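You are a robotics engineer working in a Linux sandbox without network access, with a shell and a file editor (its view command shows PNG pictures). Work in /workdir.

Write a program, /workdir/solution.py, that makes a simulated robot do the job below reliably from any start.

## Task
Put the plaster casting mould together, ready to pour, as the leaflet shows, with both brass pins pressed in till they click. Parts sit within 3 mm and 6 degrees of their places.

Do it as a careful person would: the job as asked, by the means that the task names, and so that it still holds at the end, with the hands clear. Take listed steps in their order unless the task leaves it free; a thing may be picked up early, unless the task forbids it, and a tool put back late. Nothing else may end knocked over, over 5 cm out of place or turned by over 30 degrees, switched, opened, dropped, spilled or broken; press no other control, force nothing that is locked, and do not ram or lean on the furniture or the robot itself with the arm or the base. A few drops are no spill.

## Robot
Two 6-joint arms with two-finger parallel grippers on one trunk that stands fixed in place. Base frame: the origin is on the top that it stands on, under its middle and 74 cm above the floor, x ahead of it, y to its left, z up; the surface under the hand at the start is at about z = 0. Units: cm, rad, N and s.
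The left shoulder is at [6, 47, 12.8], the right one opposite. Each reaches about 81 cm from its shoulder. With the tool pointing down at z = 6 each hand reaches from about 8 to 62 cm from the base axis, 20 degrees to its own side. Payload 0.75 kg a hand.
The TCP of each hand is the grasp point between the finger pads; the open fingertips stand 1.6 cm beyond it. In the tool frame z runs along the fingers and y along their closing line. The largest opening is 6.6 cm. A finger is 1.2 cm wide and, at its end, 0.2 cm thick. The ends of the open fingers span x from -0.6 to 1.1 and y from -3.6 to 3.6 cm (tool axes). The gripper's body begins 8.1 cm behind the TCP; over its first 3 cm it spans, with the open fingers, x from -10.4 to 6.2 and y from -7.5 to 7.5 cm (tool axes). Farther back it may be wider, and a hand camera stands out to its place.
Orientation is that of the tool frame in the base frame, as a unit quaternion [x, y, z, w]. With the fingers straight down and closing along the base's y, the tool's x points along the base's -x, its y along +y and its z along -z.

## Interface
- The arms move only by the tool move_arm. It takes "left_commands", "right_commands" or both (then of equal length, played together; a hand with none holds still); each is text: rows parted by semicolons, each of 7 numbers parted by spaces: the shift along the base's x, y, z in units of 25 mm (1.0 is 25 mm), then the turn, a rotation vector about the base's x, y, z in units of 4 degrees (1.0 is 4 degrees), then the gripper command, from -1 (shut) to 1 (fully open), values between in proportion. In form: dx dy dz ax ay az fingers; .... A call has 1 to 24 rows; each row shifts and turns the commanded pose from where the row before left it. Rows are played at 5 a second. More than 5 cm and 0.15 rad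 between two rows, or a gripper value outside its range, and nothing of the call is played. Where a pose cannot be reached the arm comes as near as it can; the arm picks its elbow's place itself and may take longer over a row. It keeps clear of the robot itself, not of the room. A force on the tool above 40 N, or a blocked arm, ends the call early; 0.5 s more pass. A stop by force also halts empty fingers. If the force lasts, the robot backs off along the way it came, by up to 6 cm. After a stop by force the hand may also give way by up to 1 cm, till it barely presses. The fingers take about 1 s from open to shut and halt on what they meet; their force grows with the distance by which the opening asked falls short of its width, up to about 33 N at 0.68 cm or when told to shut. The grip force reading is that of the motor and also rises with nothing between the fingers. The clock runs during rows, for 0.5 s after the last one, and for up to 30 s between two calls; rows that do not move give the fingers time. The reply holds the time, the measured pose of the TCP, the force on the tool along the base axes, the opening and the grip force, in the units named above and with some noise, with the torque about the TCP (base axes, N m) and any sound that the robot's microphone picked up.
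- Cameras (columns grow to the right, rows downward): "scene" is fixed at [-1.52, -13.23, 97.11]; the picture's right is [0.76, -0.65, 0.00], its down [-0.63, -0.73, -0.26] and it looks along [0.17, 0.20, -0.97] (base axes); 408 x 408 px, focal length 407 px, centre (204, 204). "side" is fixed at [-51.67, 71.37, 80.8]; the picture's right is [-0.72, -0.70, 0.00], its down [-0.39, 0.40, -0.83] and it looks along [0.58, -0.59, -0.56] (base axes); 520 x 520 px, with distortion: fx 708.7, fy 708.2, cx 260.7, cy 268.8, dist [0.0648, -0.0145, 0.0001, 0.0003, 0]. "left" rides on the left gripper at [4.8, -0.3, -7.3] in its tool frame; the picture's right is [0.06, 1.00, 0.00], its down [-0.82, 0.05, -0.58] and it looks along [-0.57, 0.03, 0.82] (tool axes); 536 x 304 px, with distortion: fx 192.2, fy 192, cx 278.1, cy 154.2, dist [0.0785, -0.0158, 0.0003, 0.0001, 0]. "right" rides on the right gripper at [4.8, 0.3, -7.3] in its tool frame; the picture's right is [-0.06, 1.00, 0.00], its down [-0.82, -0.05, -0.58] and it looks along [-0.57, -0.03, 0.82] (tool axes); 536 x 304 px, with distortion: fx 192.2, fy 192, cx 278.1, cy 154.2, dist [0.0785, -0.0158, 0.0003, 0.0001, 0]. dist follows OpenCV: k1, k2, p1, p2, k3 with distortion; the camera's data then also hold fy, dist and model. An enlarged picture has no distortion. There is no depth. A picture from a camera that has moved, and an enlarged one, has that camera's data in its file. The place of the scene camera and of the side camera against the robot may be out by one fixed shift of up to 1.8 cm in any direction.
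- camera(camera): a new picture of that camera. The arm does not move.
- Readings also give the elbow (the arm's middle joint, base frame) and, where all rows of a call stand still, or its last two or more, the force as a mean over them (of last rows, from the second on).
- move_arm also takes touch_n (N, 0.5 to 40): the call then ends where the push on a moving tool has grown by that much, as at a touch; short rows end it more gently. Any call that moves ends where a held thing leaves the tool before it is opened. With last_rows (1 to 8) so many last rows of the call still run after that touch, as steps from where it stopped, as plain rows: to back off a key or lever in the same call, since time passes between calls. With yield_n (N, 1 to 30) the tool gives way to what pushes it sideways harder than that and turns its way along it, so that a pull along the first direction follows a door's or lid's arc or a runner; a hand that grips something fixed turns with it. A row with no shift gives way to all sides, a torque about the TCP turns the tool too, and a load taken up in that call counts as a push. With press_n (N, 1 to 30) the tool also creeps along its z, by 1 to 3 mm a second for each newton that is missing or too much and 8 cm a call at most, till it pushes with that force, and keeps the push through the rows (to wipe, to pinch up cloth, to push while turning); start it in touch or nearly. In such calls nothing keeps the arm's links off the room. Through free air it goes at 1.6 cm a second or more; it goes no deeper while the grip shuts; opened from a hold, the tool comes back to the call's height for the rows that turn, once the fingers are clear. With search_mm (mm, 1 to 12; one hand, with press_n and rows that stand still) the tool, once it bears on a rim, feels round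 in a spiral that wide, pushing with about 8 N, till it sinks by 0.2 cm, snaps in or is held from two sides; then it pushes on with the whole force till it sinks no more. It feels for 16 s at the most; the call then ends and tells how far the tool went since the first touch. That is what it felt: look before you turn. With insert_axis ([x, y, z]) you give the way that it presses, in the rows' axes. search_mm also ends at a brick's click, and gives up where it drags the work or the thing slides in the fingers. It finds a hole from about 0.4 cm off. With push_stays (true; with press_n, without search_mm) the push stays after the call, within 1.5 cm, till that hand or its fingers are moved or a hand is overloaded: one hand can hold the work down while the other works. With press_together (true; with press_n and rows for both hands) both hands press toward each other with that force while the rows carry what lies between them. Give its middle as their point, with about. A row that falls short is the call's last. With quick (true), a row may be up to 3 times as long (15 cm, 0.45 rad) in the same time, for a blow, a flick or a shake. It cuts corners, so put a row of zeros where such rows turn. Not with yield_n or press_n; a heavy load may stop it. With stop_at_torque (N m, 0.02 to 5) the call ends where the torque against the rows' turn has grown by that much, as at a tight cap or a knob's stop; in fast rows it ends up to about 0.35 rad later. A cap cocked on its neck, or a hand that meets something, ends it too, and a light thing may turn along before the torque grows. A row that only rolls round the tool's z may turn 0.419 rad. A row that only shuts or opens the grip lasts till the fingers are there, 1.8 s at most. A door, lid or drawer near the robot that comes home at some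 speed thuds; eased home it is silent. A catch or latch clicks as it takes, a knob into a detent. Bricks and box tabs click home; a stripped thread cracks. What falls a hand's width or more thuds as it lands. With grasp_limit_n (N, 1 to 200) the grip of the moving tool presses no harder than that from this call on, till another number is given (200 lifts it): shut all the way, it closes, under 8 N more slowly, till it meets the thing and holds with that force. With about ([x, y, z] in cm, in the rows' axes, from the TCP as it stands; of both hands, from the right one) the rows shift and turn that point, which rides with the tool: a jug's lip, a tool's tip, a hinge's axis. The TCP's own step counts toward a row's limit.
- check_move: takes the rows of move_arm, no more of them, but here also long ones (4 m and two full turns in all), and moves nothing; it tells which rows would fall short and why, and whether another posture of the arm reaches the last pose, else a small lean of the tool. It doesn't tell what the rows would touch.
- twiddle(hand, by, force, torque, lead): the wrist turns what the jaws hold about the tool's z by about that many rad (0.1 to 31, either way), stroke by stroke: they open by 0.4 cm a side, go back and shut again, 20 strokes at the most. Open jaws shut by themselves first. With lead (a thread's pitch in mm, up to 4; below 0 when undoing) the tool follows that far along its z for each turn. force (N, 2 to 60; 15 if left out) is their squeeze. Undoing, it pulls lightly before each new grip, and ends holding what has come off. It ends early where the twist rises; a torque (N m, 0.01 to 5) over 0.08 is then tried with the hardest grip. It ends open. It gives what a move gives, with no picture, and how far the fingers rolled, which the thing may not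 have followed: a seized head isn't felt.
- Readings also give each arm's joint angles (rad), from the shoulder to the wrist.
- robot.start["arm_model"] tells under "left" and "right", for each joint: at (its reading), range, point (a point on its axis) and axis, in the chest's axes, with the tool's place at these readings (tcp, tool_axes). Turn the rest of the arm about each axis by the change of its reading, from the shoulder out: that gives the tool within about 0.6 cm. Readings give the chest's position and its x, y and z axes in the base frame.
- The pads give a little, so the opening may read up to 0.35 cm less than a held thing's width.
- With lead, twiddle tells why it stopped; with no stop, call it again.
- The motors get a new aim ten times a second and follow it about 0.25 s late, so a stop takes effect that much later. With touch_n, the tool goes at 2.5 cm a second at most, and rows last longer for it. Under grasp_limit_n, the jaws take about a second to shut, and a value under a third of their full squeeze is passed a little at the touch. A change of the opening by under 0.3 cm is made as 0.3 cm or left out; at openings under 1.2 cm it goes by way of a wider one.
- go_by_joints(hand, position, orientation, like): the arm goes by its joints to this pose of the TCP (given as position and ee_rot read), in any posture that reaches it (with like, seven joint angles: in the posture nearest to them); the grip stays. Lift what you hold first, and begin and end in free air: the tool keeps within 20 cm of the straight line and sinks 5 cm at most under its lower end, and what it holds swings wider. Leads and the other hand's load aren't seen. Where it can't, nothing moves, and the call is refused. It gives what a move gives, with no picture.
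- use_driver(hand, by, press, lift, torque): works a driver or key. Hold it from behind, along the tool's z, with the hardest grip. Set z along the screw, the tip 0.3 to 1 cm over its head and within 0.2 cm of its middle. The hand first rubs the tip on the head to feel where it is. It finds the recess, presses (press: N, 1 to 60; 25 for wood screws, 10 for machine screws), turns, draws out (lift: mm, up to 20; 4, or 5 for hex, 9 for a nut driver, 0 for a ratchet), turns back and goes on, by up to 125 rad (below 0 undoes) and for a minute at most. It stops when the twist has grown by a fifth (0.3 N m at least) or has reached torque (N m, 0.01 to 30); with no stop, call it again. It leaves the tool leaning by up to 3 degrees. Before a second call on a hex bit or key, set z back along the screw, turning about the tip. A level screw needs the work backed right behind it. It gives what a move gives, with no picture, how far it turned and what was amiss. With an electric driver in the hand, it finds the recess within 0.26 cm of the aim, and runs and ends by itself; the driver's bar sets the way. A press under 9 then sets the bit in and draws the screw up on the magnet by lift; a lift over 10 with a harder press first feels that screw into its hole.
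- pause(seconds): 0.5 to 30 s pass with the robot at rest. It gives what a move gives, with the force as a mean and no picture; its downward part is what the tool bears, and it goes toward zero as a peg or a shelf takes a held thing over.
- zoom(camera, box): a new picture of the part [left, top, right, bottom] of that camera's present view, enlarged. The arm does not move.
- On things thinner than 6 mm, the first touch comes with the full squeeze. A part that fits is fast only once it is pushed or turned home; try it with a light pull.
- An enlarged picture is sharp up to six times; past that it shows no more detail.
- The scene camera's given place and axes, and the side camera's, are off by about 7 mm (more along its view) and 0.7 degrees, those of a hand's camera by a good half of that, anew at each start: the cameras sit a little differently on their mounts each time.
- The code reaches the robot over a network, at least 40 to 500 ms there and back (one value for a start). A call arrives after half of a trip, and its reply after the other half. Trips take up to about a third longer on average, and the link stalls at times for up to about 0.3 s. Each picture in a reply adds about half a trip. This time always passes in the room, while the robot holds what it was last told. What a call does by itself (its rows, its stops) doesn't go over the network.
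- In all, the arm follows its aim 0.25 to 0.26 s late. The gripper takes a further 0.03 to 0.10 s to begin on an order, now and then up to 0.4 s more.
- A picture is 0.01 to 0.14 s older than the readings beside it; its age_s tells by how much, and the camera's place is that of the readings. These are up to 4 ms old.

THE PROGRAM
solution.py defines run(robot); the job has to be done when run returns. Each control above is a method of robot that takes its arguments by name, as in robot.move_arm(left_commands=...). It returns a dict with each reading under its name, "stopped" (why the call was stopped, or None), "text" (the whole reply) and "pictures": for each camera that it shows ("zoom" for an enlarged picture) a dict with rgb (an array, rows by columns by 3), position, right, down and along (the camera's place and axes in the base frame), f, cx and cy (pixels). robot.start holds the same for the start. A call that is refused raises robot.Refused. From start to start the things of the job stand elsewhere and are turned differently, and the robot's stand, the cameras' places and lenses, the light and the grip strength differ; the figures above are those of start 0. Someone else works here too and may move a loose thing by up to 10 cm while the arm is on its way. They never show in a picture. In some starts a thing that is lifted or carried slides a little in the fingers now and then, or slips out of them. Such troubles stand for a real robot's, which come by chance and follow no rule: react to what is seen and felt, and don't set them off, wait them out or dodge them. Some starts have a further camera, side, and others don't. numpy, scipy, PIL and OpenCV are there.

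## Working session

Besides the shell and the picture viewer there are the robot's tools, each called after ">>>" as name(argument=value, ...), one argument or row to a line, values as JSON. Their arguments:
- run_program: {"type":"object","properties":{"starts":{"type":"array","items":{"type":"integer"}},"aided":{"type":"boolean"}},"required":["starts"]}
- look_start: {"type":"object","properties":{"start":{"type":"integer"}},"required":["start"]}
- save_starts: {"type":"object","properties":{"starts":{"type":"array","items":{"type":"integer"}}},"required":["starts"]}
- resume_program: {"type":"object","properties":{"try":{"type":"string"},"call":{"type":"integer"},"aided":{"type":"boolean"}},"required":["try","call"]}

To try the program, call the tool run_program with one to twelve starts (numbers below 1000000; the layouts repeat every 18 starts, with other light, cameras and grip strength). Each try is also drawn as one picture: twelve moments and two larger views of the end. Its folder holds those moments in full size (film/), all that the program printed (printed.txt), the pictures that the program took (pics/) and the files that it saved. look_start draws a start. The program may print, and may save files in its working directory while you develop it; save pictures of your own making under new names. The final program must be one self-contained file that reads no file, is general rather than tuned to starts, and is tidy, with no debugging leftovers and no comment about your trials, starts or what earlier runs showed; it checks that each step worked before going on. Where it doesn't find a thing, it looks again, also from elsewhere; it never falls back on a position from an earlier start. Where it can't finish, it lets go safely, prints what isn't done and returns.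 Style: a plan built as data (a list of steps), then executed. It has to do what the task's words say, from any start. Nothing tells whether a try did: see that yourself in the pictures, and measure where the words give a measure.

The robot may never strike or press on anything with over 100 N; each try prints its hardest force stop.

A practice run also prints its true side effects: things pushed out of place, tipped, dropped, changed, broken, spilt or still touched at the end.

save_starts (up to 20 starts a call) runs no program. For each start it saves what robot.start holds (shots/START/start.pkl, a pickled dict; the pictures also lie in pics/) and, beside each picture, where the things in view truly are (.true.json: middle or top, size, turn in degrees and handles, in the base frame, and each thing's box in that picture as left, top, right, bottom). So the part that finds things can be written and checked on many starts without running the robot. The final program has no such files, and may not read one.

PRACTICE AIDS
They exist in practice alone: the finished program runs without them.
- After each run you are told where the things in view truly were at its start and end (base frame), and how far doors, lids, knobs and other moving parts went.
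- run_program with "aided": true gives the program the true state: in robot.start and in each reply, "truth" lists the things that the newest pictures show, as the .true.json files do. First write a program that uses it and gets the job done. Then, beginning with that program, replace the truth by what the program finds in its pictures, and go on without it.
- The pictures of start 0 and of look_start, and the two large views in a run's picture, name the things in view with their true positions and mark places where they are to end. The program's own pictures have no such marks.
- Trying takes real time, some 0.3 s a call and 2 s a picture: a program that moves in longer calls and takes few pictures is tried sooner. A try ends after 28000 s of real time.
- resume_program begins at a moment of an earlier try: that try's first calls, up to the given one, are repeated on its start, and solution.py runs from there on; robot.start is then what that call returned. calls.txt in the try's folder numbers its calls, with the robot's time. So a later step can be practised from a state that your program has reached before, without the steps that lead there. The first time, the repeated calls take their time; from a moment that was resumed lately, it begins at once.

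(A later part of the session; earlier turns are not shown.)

```bash
cd /workdir && wc -l src/*.py && cat src/70_skills.py src/80_main.py
```

```text
   210 src/10_geometry.py
   169 src/20_parts.py
   394 src/30_vision.py
   335 src/40_arm.py
   494 src/50_world.py
   274 src/60_planner.py
   400 src/70_skills.py
   179 src/80_main.py
  2455 total


# ------------------------------------------------------------------ what the hands do

NUDGES = 0.12 * np.array([(0, 0, 0), (0, 0, 0), (1, 1, 0), (-1, -1, 0), (1, -1, 0), (-1, 1, 0)])


class Worker:
    def __init__(self, world):
        self.world = world

    def space(self, arm, without=()):
        return Space(arm, Terrain(self.world.obstacles(without)), slack=0.018 if arm.held else 0.0)

    # -------------------------------------------------------------- getting about

    def park(self, arm):
        if np.abs(arm.q - PARKED).max() > 0.2:
            arm.follow(self.space(arm).route(PARKED))

    def travel(self, arm, pose, opening=None):
        """Take a hand to a pose. To have an opening there, its fingers shut before it goes, or open afterwards."""
        for other in self.world.arms:
            if other is not arm:
                self.park(other)
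        if opening is not None and opening < arm.width:
            arm.set_jaws(opening)
        arm.follow(self.space(arm).route(arm.readings_at(pose)))
        if opening is not None:
            arm.set_jaws(opening)

    def get_ready(self):
        """Take both arms up above all things, and aside."""
        for arm in self.world.arms:
            arm.take_over(max(33 - arm.pose[2, 3], 1.0))
            arm.follow([np.r_[arm.q[0], PARKED[1:5], arm.q[5]], PARKED])

    def get_clear(self, arm):
        """Bring a hand out into free air and set down what it still holds."""
        if arm.held:
            arm.send([], rest=4)
            if not self.still_holds(arm):
                self.world.forget(arm.held)
                arm.held = None
        if self.space(arm).least_room(arm.q) < 2:
            ways = [Z] if arm.held else [-arm.pose[:3, 2], unit(Z - arm.pose[:3, 2]), Z]
            for pose in (shift(distance * way) @ arm.pose for distance in (4, 2) for way in ways):
                if posture_room(arm.readings_at(pose), JOINT_ENDS) > 0.01:
                    arm.glide(pose, pace=0.3)
                    break
        if arm.astray:
            arm.take_over(1.0)
        if arm.held:
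            self.set_down(arm)

    # -------------------------------------------------------------- looking

    def view_of(self, arm, thing, distance, earlier, along=(0, 0, 0)):
        """A hand's picture of a thing from where it shows well, unlike some earlier postures, rather along an axis."""
        poses, costs = self.space(arm).viewpoints(thing.middle, distance)
        postures = arm.readings_at(poses)
        costs += 0.2 * np.linalg.norm(postures - arm.q, axis=1)
        costs -= 14 * np.abs(unit((poses @ arm.camera.local)[:, :3, 3] - thing.middle) @ along)
        for q in earlier:
            costs += 4 * np.exp(-np.linalg.norm((postures - q) * (2, 2, 2, 1, 1, 0.7), axis=1))
        for k in np.flatnonzero(np.isfinite(costs)):
            costs[k] -= 8 * self.world.share_seen(arm.camera.lens, poses[k] @ arm.camera.local, thing)
        if np.isfinite(costs.min()):
            self.travel(arm, poses[costs.argmin()], WIDEST)
        earlier.append(arm.q)
        return arm.camera.picture()

    def calibrate(self, arm):
        """Learn an arm's errors by looking at the foot from postures that differ."""
        world, good = self.world, 0
        with world.belief.on_trial():
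            for _ in range(7):
                view = self.view_of(arm, world.foot, 28 - 2.5 * good, arm.outlooks)
                world.observe_fingers(arm, view)
                good += bool(world.observe(arm.camera, view, world.foot, enough=0.68 - 0.01 * len(arm.outlooks)))
                if good > 1:
                    world.review(arm.camera, view, without=[world.foot])
                if good == 4:
                    arm.calibrated = True
                    return
            raise Trouble(f"the {arm.name} hand does not make out the foot")

    def hand_views(self):
        """Pictures from the hands: of the mould, and then first of places that the camera overhead cannot see."""
        world, scene = self.world, self.world.fixed[0]
        if any(thing.goal for thing in world.things):
            for arm in world.arms:
                yield arm, self.view_of(arm, world.foot, 26, [])
        spots = moved(world.board.pose, grid(np.arange(-42, 43, 1.5), np.arange(-21, 22, 1.5), [1.5]))
        spots = spots[world.obstacles()[map_cells(spots)] < 2]
        unseen = np.where(in_sight(scene.current(scene.lens), spots, world.screens(scene)), 0.05, 1.0)
        for mirage in world.mirages[-2:]:
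            unseen[np.linalg.norm((spots - mirage.middle)[:, :2], axis=1) < 4] = 10
        near = np.linalg.norm(spots[:, None] - spots, axis=2) < 9
        for _ in range(10):
            spot, options = spots[np.argmax(near @ unseen)], []
            for arm in world.arms:
                poses, costs = self.space(arm).viewpoints(spot, 26)
                for pose in poses[costs < min(costs.min() + 1.5, 6)]:
                    lens = View(arm.camera.lens.rgb, pose @ arm.camera.local, arm.camera.lens.f, arm.camera.lens.centre)
                    seen = np.linalg.norm(spots - lens.eye, axis=1) < 36
                    seen[seen] = in_sight(lens, spots[seen], [(*thing.item, 0.5) for thing in world.things
                                                              if thing.kind is not BOARD])
                    options.append((unseen @ seen, arm, pose, seen))
            unseen[np.linalg.norm(spots - spot, axis=1) < 9] *= 0.5
            if options:
                _, arm, pose, seen = max(options, key=lambda option: option[0])
                unseen[seen] *= 0.03
                self.travel(arm, pose, WIDEST)
                yield arm, arm.camera.picture()

    def survey(self):
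        """Bring what is known of all things up to date with the fixed cameras."""
        world = self.world
        for arm in world.arms:
            self.park(arm)
        for camera in world.fixed:
            view = camera.mosaic()
            for thing in world.review(camera, view):
                if camera is world.fixed[0]:
                    world.forget(thing)
            for kind in world.missing():
                world.find(camera, view, kind)
            if camera is world.fixed[0] and camera.white is not None:
                world.map_cloth(camera, view)
            if not world.missing():
                break
        if {BOARD, FOOT} & set(world.missing()):
            raise Trouble("the foot on its board is not to be seen")

    def shows(self, arm, thing, earlier):
        """Whether a thing is borne out from a new side."""
        view = self.view_of(arm, thing, 17, earlier)
        return self.world.refit(arm.camera, view, thing, AT_REST)

    def nearest_first(self, thing):
        return sorted(self.world.arms, key=lambda arm: np.linalg.norm(arm.shoulder - thing.middle))

    def make_sure(self, thing):
        """Look at a thing from the side till it is clear which way round it lies."""
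        for arm in self.nearest_first(thing):
            earlier = []
            while thing.ambiguous and len(earlier) < 2:
                view = self.view_of(arm, thing, 17, earlier, along=thing.pose[:3, :3] @ thing.kind.telling)
                if self.world.refit(arm.camera, view, thing, AT_REST) is False:
                    self.lose(thing)
                self.world.tell_apart(arm.camera, view, thing)
        thing.ambiguous = False

    def look_again(self, thing):
        if not self.shows(self.nearest_first(thing)[0], thing, thing.outlooks):
            self.lose(thing)

    def lose(self, thing):
        if self.world.look([thing], self.world.fixed) != [False]:
            self.world.mirages.append(thing)
        self.world.forget(thing)
        raise Trouble(f"the {thing.kind.name} is not where it was thought to be")

    def search(self, kinds):
        """Look with the hands for things that the fixed cameras do not show."""
        world = self.world
        for arm, view in self.hand_views():
            world.review(arm.camera, view)
            known = list(world.things)
            for kind in world.missing():
                world.find(arm.camera, view, kind)
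            for thing in [thing for thing in world.things if thing not in known]:
                if not self.shows(arm, thing, [arm.q]):
                    world.forget(thing)
            if not kinds & set(world.missing()):
                return

    # -------------------------------------------------------------- picking up

    def confirm(self, arm, thing, opening):
        """Look closely at a thing that is about to be taken, and at its neighbours."""
        world, view, stand = self.world, arm.camera.picture(), arm.pose
        is_there = world.refit(arm.camera, view, thing, AT_REST)
        for other in world.review(arm.camera, view, without=[thing]):
            verdict = world.look([other], world.fixed)[0]
            if verdict is False or (verdict is None and not other.doubted):
                other.doubted = True
                raise Trouble(f"the {other.kind.name} seems to have been moved")
        if is_there is None and (is_there := self.shows(arm, thing, [arm.q])):
            self.travel(arm, stand, opening)
        if not is_there:
            self.lose(thing)
        if thing.bottom < BOARD_TOP + 1:
            world.rest(thing)

    def pick(self, transfer):
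        """Take a part and lift it. Does nothing if a close look shows that the grasp has to be chosen anew."""
        thing, arm, grasp, kind = transfer.thing, transfer.arm, transfer.grasp, transfer.thing.kind
        thing.displace(transfer.variant)

        def cost():
            return self.space(arm, [thing]).rate_grasps(kind, [grasp], thing.pose)[0, 0]

        planned = cost()
        self.travel(arm, backed(thing.pose @ grasp.pose, STAND_OFF), grasp.opening)
        self.confirm(arm, thing, grasp.opening)
        if cost() > planned + 1.5:
            return
        arm.settle(backed(thing.pose @ grasp.pose, 2.4), within=0.15)
        if self.world.look([thing], [arm.camera]) == [False]:
            raise Trouble(f"the {kind.name} has gone from under the hand")
        arm.settle(backed(thing.pose @ grasp.pose, 1.2), within=0.09)
        way = (thing.pose @ grasp.pose - arm.pose)[:3, 3]
        blocked = arm.push(unit(way), np.linalg.norm(way), limit=7) < np.linalg.norm(way) - 0.7
        if not blocked:
            arm.push(-Z, kind.feel_down, limit=4)
            arm.set_jaws(0)
        if blocked or not -0.5 < arm.width - grasp.width < 0.35:
            arm.failures.append(thing.pose @ grasp.pose)
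            arm.set_jaws(max(grasp.opening, arm.width + 0.4 * (not blocked)))
            raise Trouble(f"the fingers did not get the {kind.name}")
        arm.held, arm.grasp, thing.goal, thing.match = thing, grasp, None, 1.0
        thing.ride_on(arm)
        thing.loosen(spread((0.05, 0.2, 0.05), (0.06, 0.04, 0.06)), arm.pose @ shift(TIP))
        self.lift(arm)

    def lift(self, arm):
        """Raise the part just taken. If it is seen to have slid in the fingers, it goes back to be taken anew."""
        thing = arm.held
        pinched = moved(inverse(thing.local), TIP)
        arm.glide(raised(arm.pose, LIFT), pace=0.3)
        if not self.sees_held(arm, arm.camera.picture()) or np.linalg.norm(moved(thing.local, pinched) - TIP) > 0.7:
            if self.still_holds(arm):
                self.lower_and_leave(arm, LIFT + 0.3)
            raise Trouble(f"the {thing.kind.name} has slid in the {arm.name} hand")

    @staticmethod
    def still_holds(arm):
        return arm.width > min(0.6 * arm.grasp.width, 1.5)

    def sees_held(self, arm, view):
        """See how the part lies in the fingers. Tells whether it is still there."""
        thing, pinch = arm.held, inverse(arm.held.local) @ shift(TIP)
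        return self.still_holds(arm) and self.world.refit(arm.camera, view, thing, IN_FINGERS, at=pinch,
                                                          ceiling=thing.match + 0.04) is not False

    # -------------------------------------------------------------- putting down

    @staticmethod
    def hold(arm):
        return Grasp(inverse(arm.held.local), arm.grasp.width, 0.0)

    def sight(self, arm, goal, cameras=()):
        """Look at the held part and at what is to take it."""
        world, view = self.world, arm.camera.picture()
        if not self.sees_held(arm, view):
            raise Trouble(f"the {goal.step.name} has slipped in the {arm.name} hand")
        if world.observe(arm.camera, view, goal.foot) is False and world.look([goal.foot], world.fixed) != [True]:
            raise Trouble("the foot is not where it was thought to be")
        for thing in world.things:
            if thing.goal:
                world.observe(arm.camera, view, thing)
        world.look([goal.foot, *goal.bearers, arm.held], cameras)

    def put(self, arm, goal):
        """Bring the held part over its place, lower it in, let go and see how it sits."""
        thing, step = arm.held, goal.step
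        costs = self.space(arm).rate_goal(step.kind, [self.hold(arm)], goal)[..., 0]
        if not np.isfinite(costs.min()):
            raise Trouble(f"the {step.name} cannot be put in as it is held")
        drop, variant = best_index(costs)
        drop, aside = step.drops[drop], goal.pose[:3, :3] @ step.aside
        thing.displace(inverse(variants(step.kind)[variant]))

        def over(height, offset):
            return shift(height * Z + offset) @ goal.pose @ inverse(thing.local)

        def lower(limit):
            """Go down to where the part may be let go; gives the height that is left."""
            height = (thing.pose - goal.pose)[2, 3]
            return height - arm.push(-Z, height - drop + 0.5 * (drop == 0), limit, thing.local[:3, 3])

        self.travel(arm, over(step.rise, aside))
        goal.foot.may_have_moved((0.03, 0.03, 0.003), (0.0005, 0.0005, 0.004))
        self.sight(arm, goal, self.world.fixed)
        arm.settle(over(step.rise, 0.6 * aside), 0.25, thing.local[:3, 3])
        for nudge in NUDGES:
            for height, offset, within in ((0.8, 0.3 * aside, 0.12), (0.35, nudge, 0.08)):
                arm.settle(over(step.entry + height, offset), within, thing.local[:3, 3])
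                self.sight(arm, goal)
            arm.settle(over(step.entry + 0.35, nudge), 0.055, thing.local[:3, 3])
            left = lower(5)
            if left < max(drop + 0.25, step.entry - 0.35):
                break
            arm.glide(raised(arm.pose, 0.8), pace=0.2)
        else:
            raise Trouble(f"the {step.name} does not go in")
        if left > drop + 0.4:
            lower(10)
        thing.goal, thing.presses = goal, 0
        self.let_go(arm, goal.foot)
        self.inspect(arm, thing)

    def set_down(self, arm, stops=()):
        """Lower the held part onto the board by feel: at one of some stops, or else wherever and however it can be."""
        thing = arm.held
        for poses in (np.reshape(stops, (-1, 4, 4)), resting_places(self.world, thing),
                      resting_places(self.world, thing, rests=[(-thing.pose[2, :3], ALL_ROUND)])):
            costs = self.space(arm).rate_grasps(thing.kind, [self.hold(arm)], poses)
            if np.isfinite(costs).any():
                break
        else:
            raise Trouble(f"there is no room to set the {thing.kind.name} down")
        place, variant, _ = best_index(costs + np.linspace(0, 1, len(costs))[:, None, None])
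        tool = poses[place] @ variants(thing.kind)[variant] @ inverse(thing.local)
        self.travel(arm, raised(tool, LIFT))
        arm.settle(raised(tool, 1.8), within=0.2)
        self.lower_and_leave(arm, 3.0)
        thing.shunts += 1

    def lower_and_leave(self, arm, depth):
        thing = arm.held
        arm.push(-Z, depth, limit=4)
        self.let_go(arm, None)
        thing.may_have_moved(0.15, 0.04)
        self.world.rest(thing)

    def let_go(self, arm, base):
        thing, arm.held = arm.held, None
        thing.ride_on(base)
        arm.set_jaws(max(arm.grasp.opening, arm.width + 0.8))
        arm.glide(backed(arm.pose, 2), pace=0.2)
        arm.glide(backed(arm.pose, STAND_OFF - 2))

    def inspect(self, arm, thing):
        """See where a part has come to rest after the hand has left it."""
        world, foot, earlier = self.world, thing.goal.foot, []
        left_at, home = thing.local, inverse(foot.pose) @ thing.goal.pose
        for attempt in range(3):
            thing.local = home
            if attempt or world.share_seen(arm.camera.lens, arm.camera.pose, thing) < 0.45 \
                    or self.space(arm).rooms(arm.q, np.array(WIDEST))[0] < 0.5:
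                thing.local = blend(home, left_at, 0.3)
                view = self.view_of(arm, thing, 17, earlier)
                thing.local = home
            else:
                arm.set_jaws(WIDEST)
                view = arm.camera.picture()
            world.review(arm.camera, view, without=[thing])
            if world.refit(arm.camera, view, thing, SEATED, [left_at, blend(home, left_at, 0.5)]):
                if world.has_toppled(arm.camera, view, thing.kind, thing.pose, [thing]):
                    break
                world.look([foot, thing], world.fixed)
                if thing.local[2, 3] > home[2, 3] - 0.3:
                    return
        world.forget(thing)
        raise Trouble(f"the {thing.kind.name} has not stayed where it was put")

    def press(self, thing):
        """Push a part home from above with the shut fingertips, and draw it into place if it slides."""
        world, goal = self.world, thing.goal
        top = Z * thing.kind.shape.corners[:, 2].max()
        turns = np.array([turn(Z * heading) @ turn((roll, pitch, 0)) @ DOWN for heading, roll, pitch in
                          grid(np.arange(0, 360, 15), np.arange(-15, 16, 5), np.arange(-35, 36, 5)) * DEG])
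        touches = TIP + np.outer(np.clip(-turns[:, 2, 0] * 4, -0.4, 0.4), X)
        tools = np.array([shift(moved(thing.pose, top)) @ tool @ shift(-touch) for tool, touch in zip(turns, touches)])
        travel = max((thing.pose - goal.pose)[2, 3], 0.0)
        costs = np.array([self.space(arm, [thing]).rate([(raised(tools, up), 0.0) for up in (0, -travel, 1.5, 3.5)])
                          + 0.15 * np.linalg.norm(arm.readings_at(tools) - arm.q, axis=1)
                          for arm in world.arms]) + 25 * (1 + turns[:, 2, 2])
        thing.presses += 1
        if not np.isfinite(costs.min()):
            return
        hand, k = best_index(costs)
        arm = world.arms[hand]

        def over(height):
            return shift(moved(thing.pose, top) + height * Z) @ turns[k] @ shift(-touches[k])

        self.travel(arm, over(3.5), 0.0)
        if world.look([goal.foot, thing], [arm.camera])[1] is False:
            return self.inspect(arm, thing)
        clicks, force = arm.clicks, goal.step.press if travel > 0.15 else min(goal.step.press, 18)
        arm.settle(over(0.4), within=0.08, point=touches[k])
        gone = arm.push(-Z, travel + 1.1, force, touches[k]) if arm.clicks == clicks else 0.0
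        thing.clicked = goal.step.clicks and arm.clicks > clicks
        if thing.clicked:
            thing.fix(goal.step.place)
            thing.may_have_moved(0.05, 0.02)
        elif gone > travel + 1.0:
            world.forget(thing)
            raise Trouble(f"the fingertips did not meet the {thing.kind.name}")
        if goal.step.slides:
            way = (moved(goal.pose, top) - moved(thing.pose, top)) * (1, 1, 0)
            arm.push(unit(way), np.linalg.norm(way), 7, touches[k], bearing=5)
        arm.glide(raised(arm.pose, 1.0), pace=0.2)
        arm.glide(over(3.5))
        if not thing.clicked:
            self.inspect(arm, thing)


# ------------------------------------------------------------------ the job

def on_foot(x, y, z, heading=0.0):
    return turn(Z * heading) @ shift(x, y, FOOT_TOP + z)


PIN_FIT = dict(entry=1.4, rise=3.2, drops=(0.5, 0.85), press=33, clicks=True)
HALF_FIT = dict(entry=2.6, rise=4.4, aside=(1.3, 0, 0))
CLAMP_FIT = dict(entry=3.25, rise=5.8, drops=(0.0, 0.8, 1.6, 2.4), aside=(0, 0.5, 0), rests_on=HALF, press=15,
                 slides=True)

PLAN = [
    Step("first pin", PIN, on_foot(PIN_SPACING, 0, -1.4), **PIN_FIT),
    Step("second pin", PIN, on_foot(PIN_SPACING, 0, -1.4, np.pi), **PIN_FIT),
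    Step("first half", HALF, on_foot(0, 0, 0), **HALF_FIT),
    Step("second half", HALF, on_foot(0, 0, 0, np.pi), **HALF_FIT),
    Step("first clamp", CLAMP, on_foot(0, 5.15, 1.75), **CLAMP_FIT),
    Step("second clamp", CLAMP, on_foot(0, 5.15, 1.75, np.pi), **CLAMP_FIT),
    Step("collar", COLLAR, on_foot(0, 0, 9.55), entry=0.65, rise=2.45, rests_on=HALF),
    Step("funnel", FUNNEL, on_foot(0, 0, 10.75), entry=2.0, rise=3.8, rests_on=COLLAR),
]

ALLOWED = np.array([0.3, 6 * DEG])
AIMED_AT, PUT_UP_WITH = 0.7, 1.4        # shares of what is allowed: at first, and where nothing more can be done
MOST_MOVES, MOST_TRIES, MOST_REPEATS = 70, 4, 6


def misfit(kind, pose, place):
    """How far a part's middle is from where it belongs, and by how much it is turned."""
    distance = np.linalg.norm(moved(pose, kind.shape.centre) - moved(place, kind.shape.centre))
    twins = pose @ np.array(kind.twins)
    if kind.is_round:
        return np.array([distance, angle_between(twins[:, :3, 2], place[:3, 2]).min()])
    return np.array([distance, np.linalg.norm(rotvec_of(inverse(place) @ twins), axis=1).min()])


class Job:
    def __init__(self, robot, plan):
        self.plan, self.setbacks = plan, (Trouble, robot.Refused, ValueError, LookupError, cv2.error)
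        self.world = World(robot, [(step.kind, step.place) for step in plan])
        self.worker = Worker(self.world)
        self.tries, self.shares = dict.fromkeys(plan, 0), dict.fromkeys(plan, AIMED_AT)

    def fitted(self, step):
        return next((thing for thing in self.world.things if thing.goal and thing.goal.step is step), None)

    def goal(self, step):
        return Goal(step, self.world.foot, [thing for thing in self.world.all_of(step.rests_on) if thing.goal])

    def is_built_on(self, step):
        return not step.slides and any(self.fitted(later) for later in self.plan[self.plan.index(step):]
                                       if later.kind is not step.kind)

    def is_done(self, step, share):
        """Whether a step's part sits right, to within a share of what is allowed."""
        thing = self.fitted(step)
        if thing is None:
            return False
        if step.clicks and not thing.clicked:
            return (thing.local - step.place)[2, 3] < 0.2 * share and (thing.presses > 0 or self.is_built_on(step))
        return thing.clicked or np.all(misfit(step.kind, thing.local, step.place) < share * ALLOWED)

    def left_to_do(self):
        return [step for step in self.plan if not self.is_done(step, self.shares[step])]

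    def take_stock(self):
        """Free the hands, find all things anew, and see which of them are in their places."""
        world, worker = self.world, self.worker
        for arm in world.arms:
            worker.get_clear(arm)
        worker.survey()
        for arm in world.arms[::-1]:
            if not arm.calibrated:
                worker.calibrate(arm)
        if set(world.missing()) & set(PARTS):
            worker.search(set(world.missing()) & set(PARTS))
        for step in self.plan:
            for thing in world.all_of(step.kind):
                near = np.all(misfit(step.kind, thing.pose, world.foot.pose @ step.place) < ALLOWED)
                if near and not thing.goal and not self.fitted(step):
                    thing.displace(min(variants(step.kind),
                                       key=lambda variant: gap(thing.pose @ variant, world.foot.pose @ step.place)[1]))
                    thing.goal = self.goal(step)
                    thing.ride_on(world.foot)

    def bring(self, step):
        """Carry a loose part to a step's place or to where it can be taken better, or else out of the way."""
        world, worker, goal = self.world, self.worker, self.goal(step)
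        loose = [thing for thing in world.loose_parts() if thing.kind is step.kind]
        if not loose:
            raise Trouble(f"the {step.name} is not to be found")
        strays = [thing for thing in world.loose_parts() if world.is_over_foot(thing)]
        for thing in loose + strays:
            worker.make_sure(thing)
        transfers = [plan_transfer(world, thing, None, resting_places(world, thing))
                     for thing in strays if thing not in loose]
        transfers.append(plan_move(world, [thing for thing in loose if thing in strays] or loose, goal))
        transfer = next((transfer for transfer in transfers if np.isfinite(transfer.cost)), None)
        if transfer is None:
            for thing in loose:
                worker.look_again(thing)
            raise Trouble(f"no way was found to bring the {step.name}")
        worker.pick(transfer)
        if transfer.arm.held and not len(transfer.stops):
            self.tries[step], self.shares[step] = self.tries[step] + 1, AIMED_AT
            worker.put(transfer.arm, goal)
        elif transfer.arm.held:
            worker.set_down(transfer.arm, transfer.stops)

    def can_press(self, step, thing):
        offset = (thing.pose - thing.goal.pose)[:3, 3]
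        near = np.linalg.norm(offset[:2]) < (0.7 if step.slides else 0.4)
        return (step.press and near and misfit(step.kind, thing.local, step.place)[1] < 12 * DEG
                and (step.clicks or step.slides or offset[2] > 0.15) and thing.presses < (4 if step.clicks else 3))

    def can_redo(self, step, thing):
        is_fast = step.clicks and (thing.local - step.place)[2, 3] < 0.28
        if is_fast or self.tries[step] >= (2 if self.is_done(step, 0.9) else MOST_TRIES):
            return False
        return np.isfinite(plan_delivery(self.world, [thing], thing.goal).cost)

    def advance(self, step):
        """Make one move toward getting a step done."""
        thing = self.fitted(step)
        if thing is None:
            self.bring(step)
        elif not self.is_built_on(step) and self.can_press(step, thing):
            self.worker.press(thing)
        elif not self.is_built_on(step) and self.can_redo(step, thing):
            thing.goal = None
            thing.ride_on(None)
        elif self.shares[step] < PUT_UP_WITH:
            self.shares[step] = PUT_UP_WITH
        else:
            raise GiveUp(f"the {step.name} cannot be made to sit right")

    def carry_out(self):
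        """Work through the plan in its order, taking stock after any trouble and before calling it done."""
        self.worker.get_ready()
        up_to_date, troubles = False, []
        for _ in range(MOST_MOVES):
            try:
                if not up_to_date or not self.left_to_do():
                    self.take_stock()
                    up_to_date = True
                    if not self.left_to_do():
                        return
                step = self.left_to_do()[0]
                for earlier in self.plan[:self.plan.index(step)]:
                    self.shares[earlier] = max(self.shares[earlier], 1.0)
                self.advance(step)
            except self.setbacks as trouble:
                troubles.append(str(trouble))
                if troubles.count(troubles[-1]) > MOST_REPEATS:
                    raise GiveUp(trouble) from trouble
                print(f"Looking afresh, since {trouble}")
                up_to_date = False

    def withdraw(self):
        """Leave nothing in the hands, and the hands clear of everything."""
        for arm in self.world.arms:
            try:
                self.worker.get_clear(arm)
                self.worker.park(arm)
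            except self.setbacks as trouble:
                print(f"The {arm.name} arm stays where it is: {trouble}")


def run(robot):
    job = Job(robot, PLAN)
    try:
        job.carry_out()
    except (GiveUp, *job.setbacks) as reason:
        print(f"Giving up: {reason}")
    job.withdraw()
    left = [step.name for step in PLAN if not job.is_done(step, 1.0)]
    print(f"Not done: {', '.join(left)}" if left else "The mould is together and ready to pour.")
```

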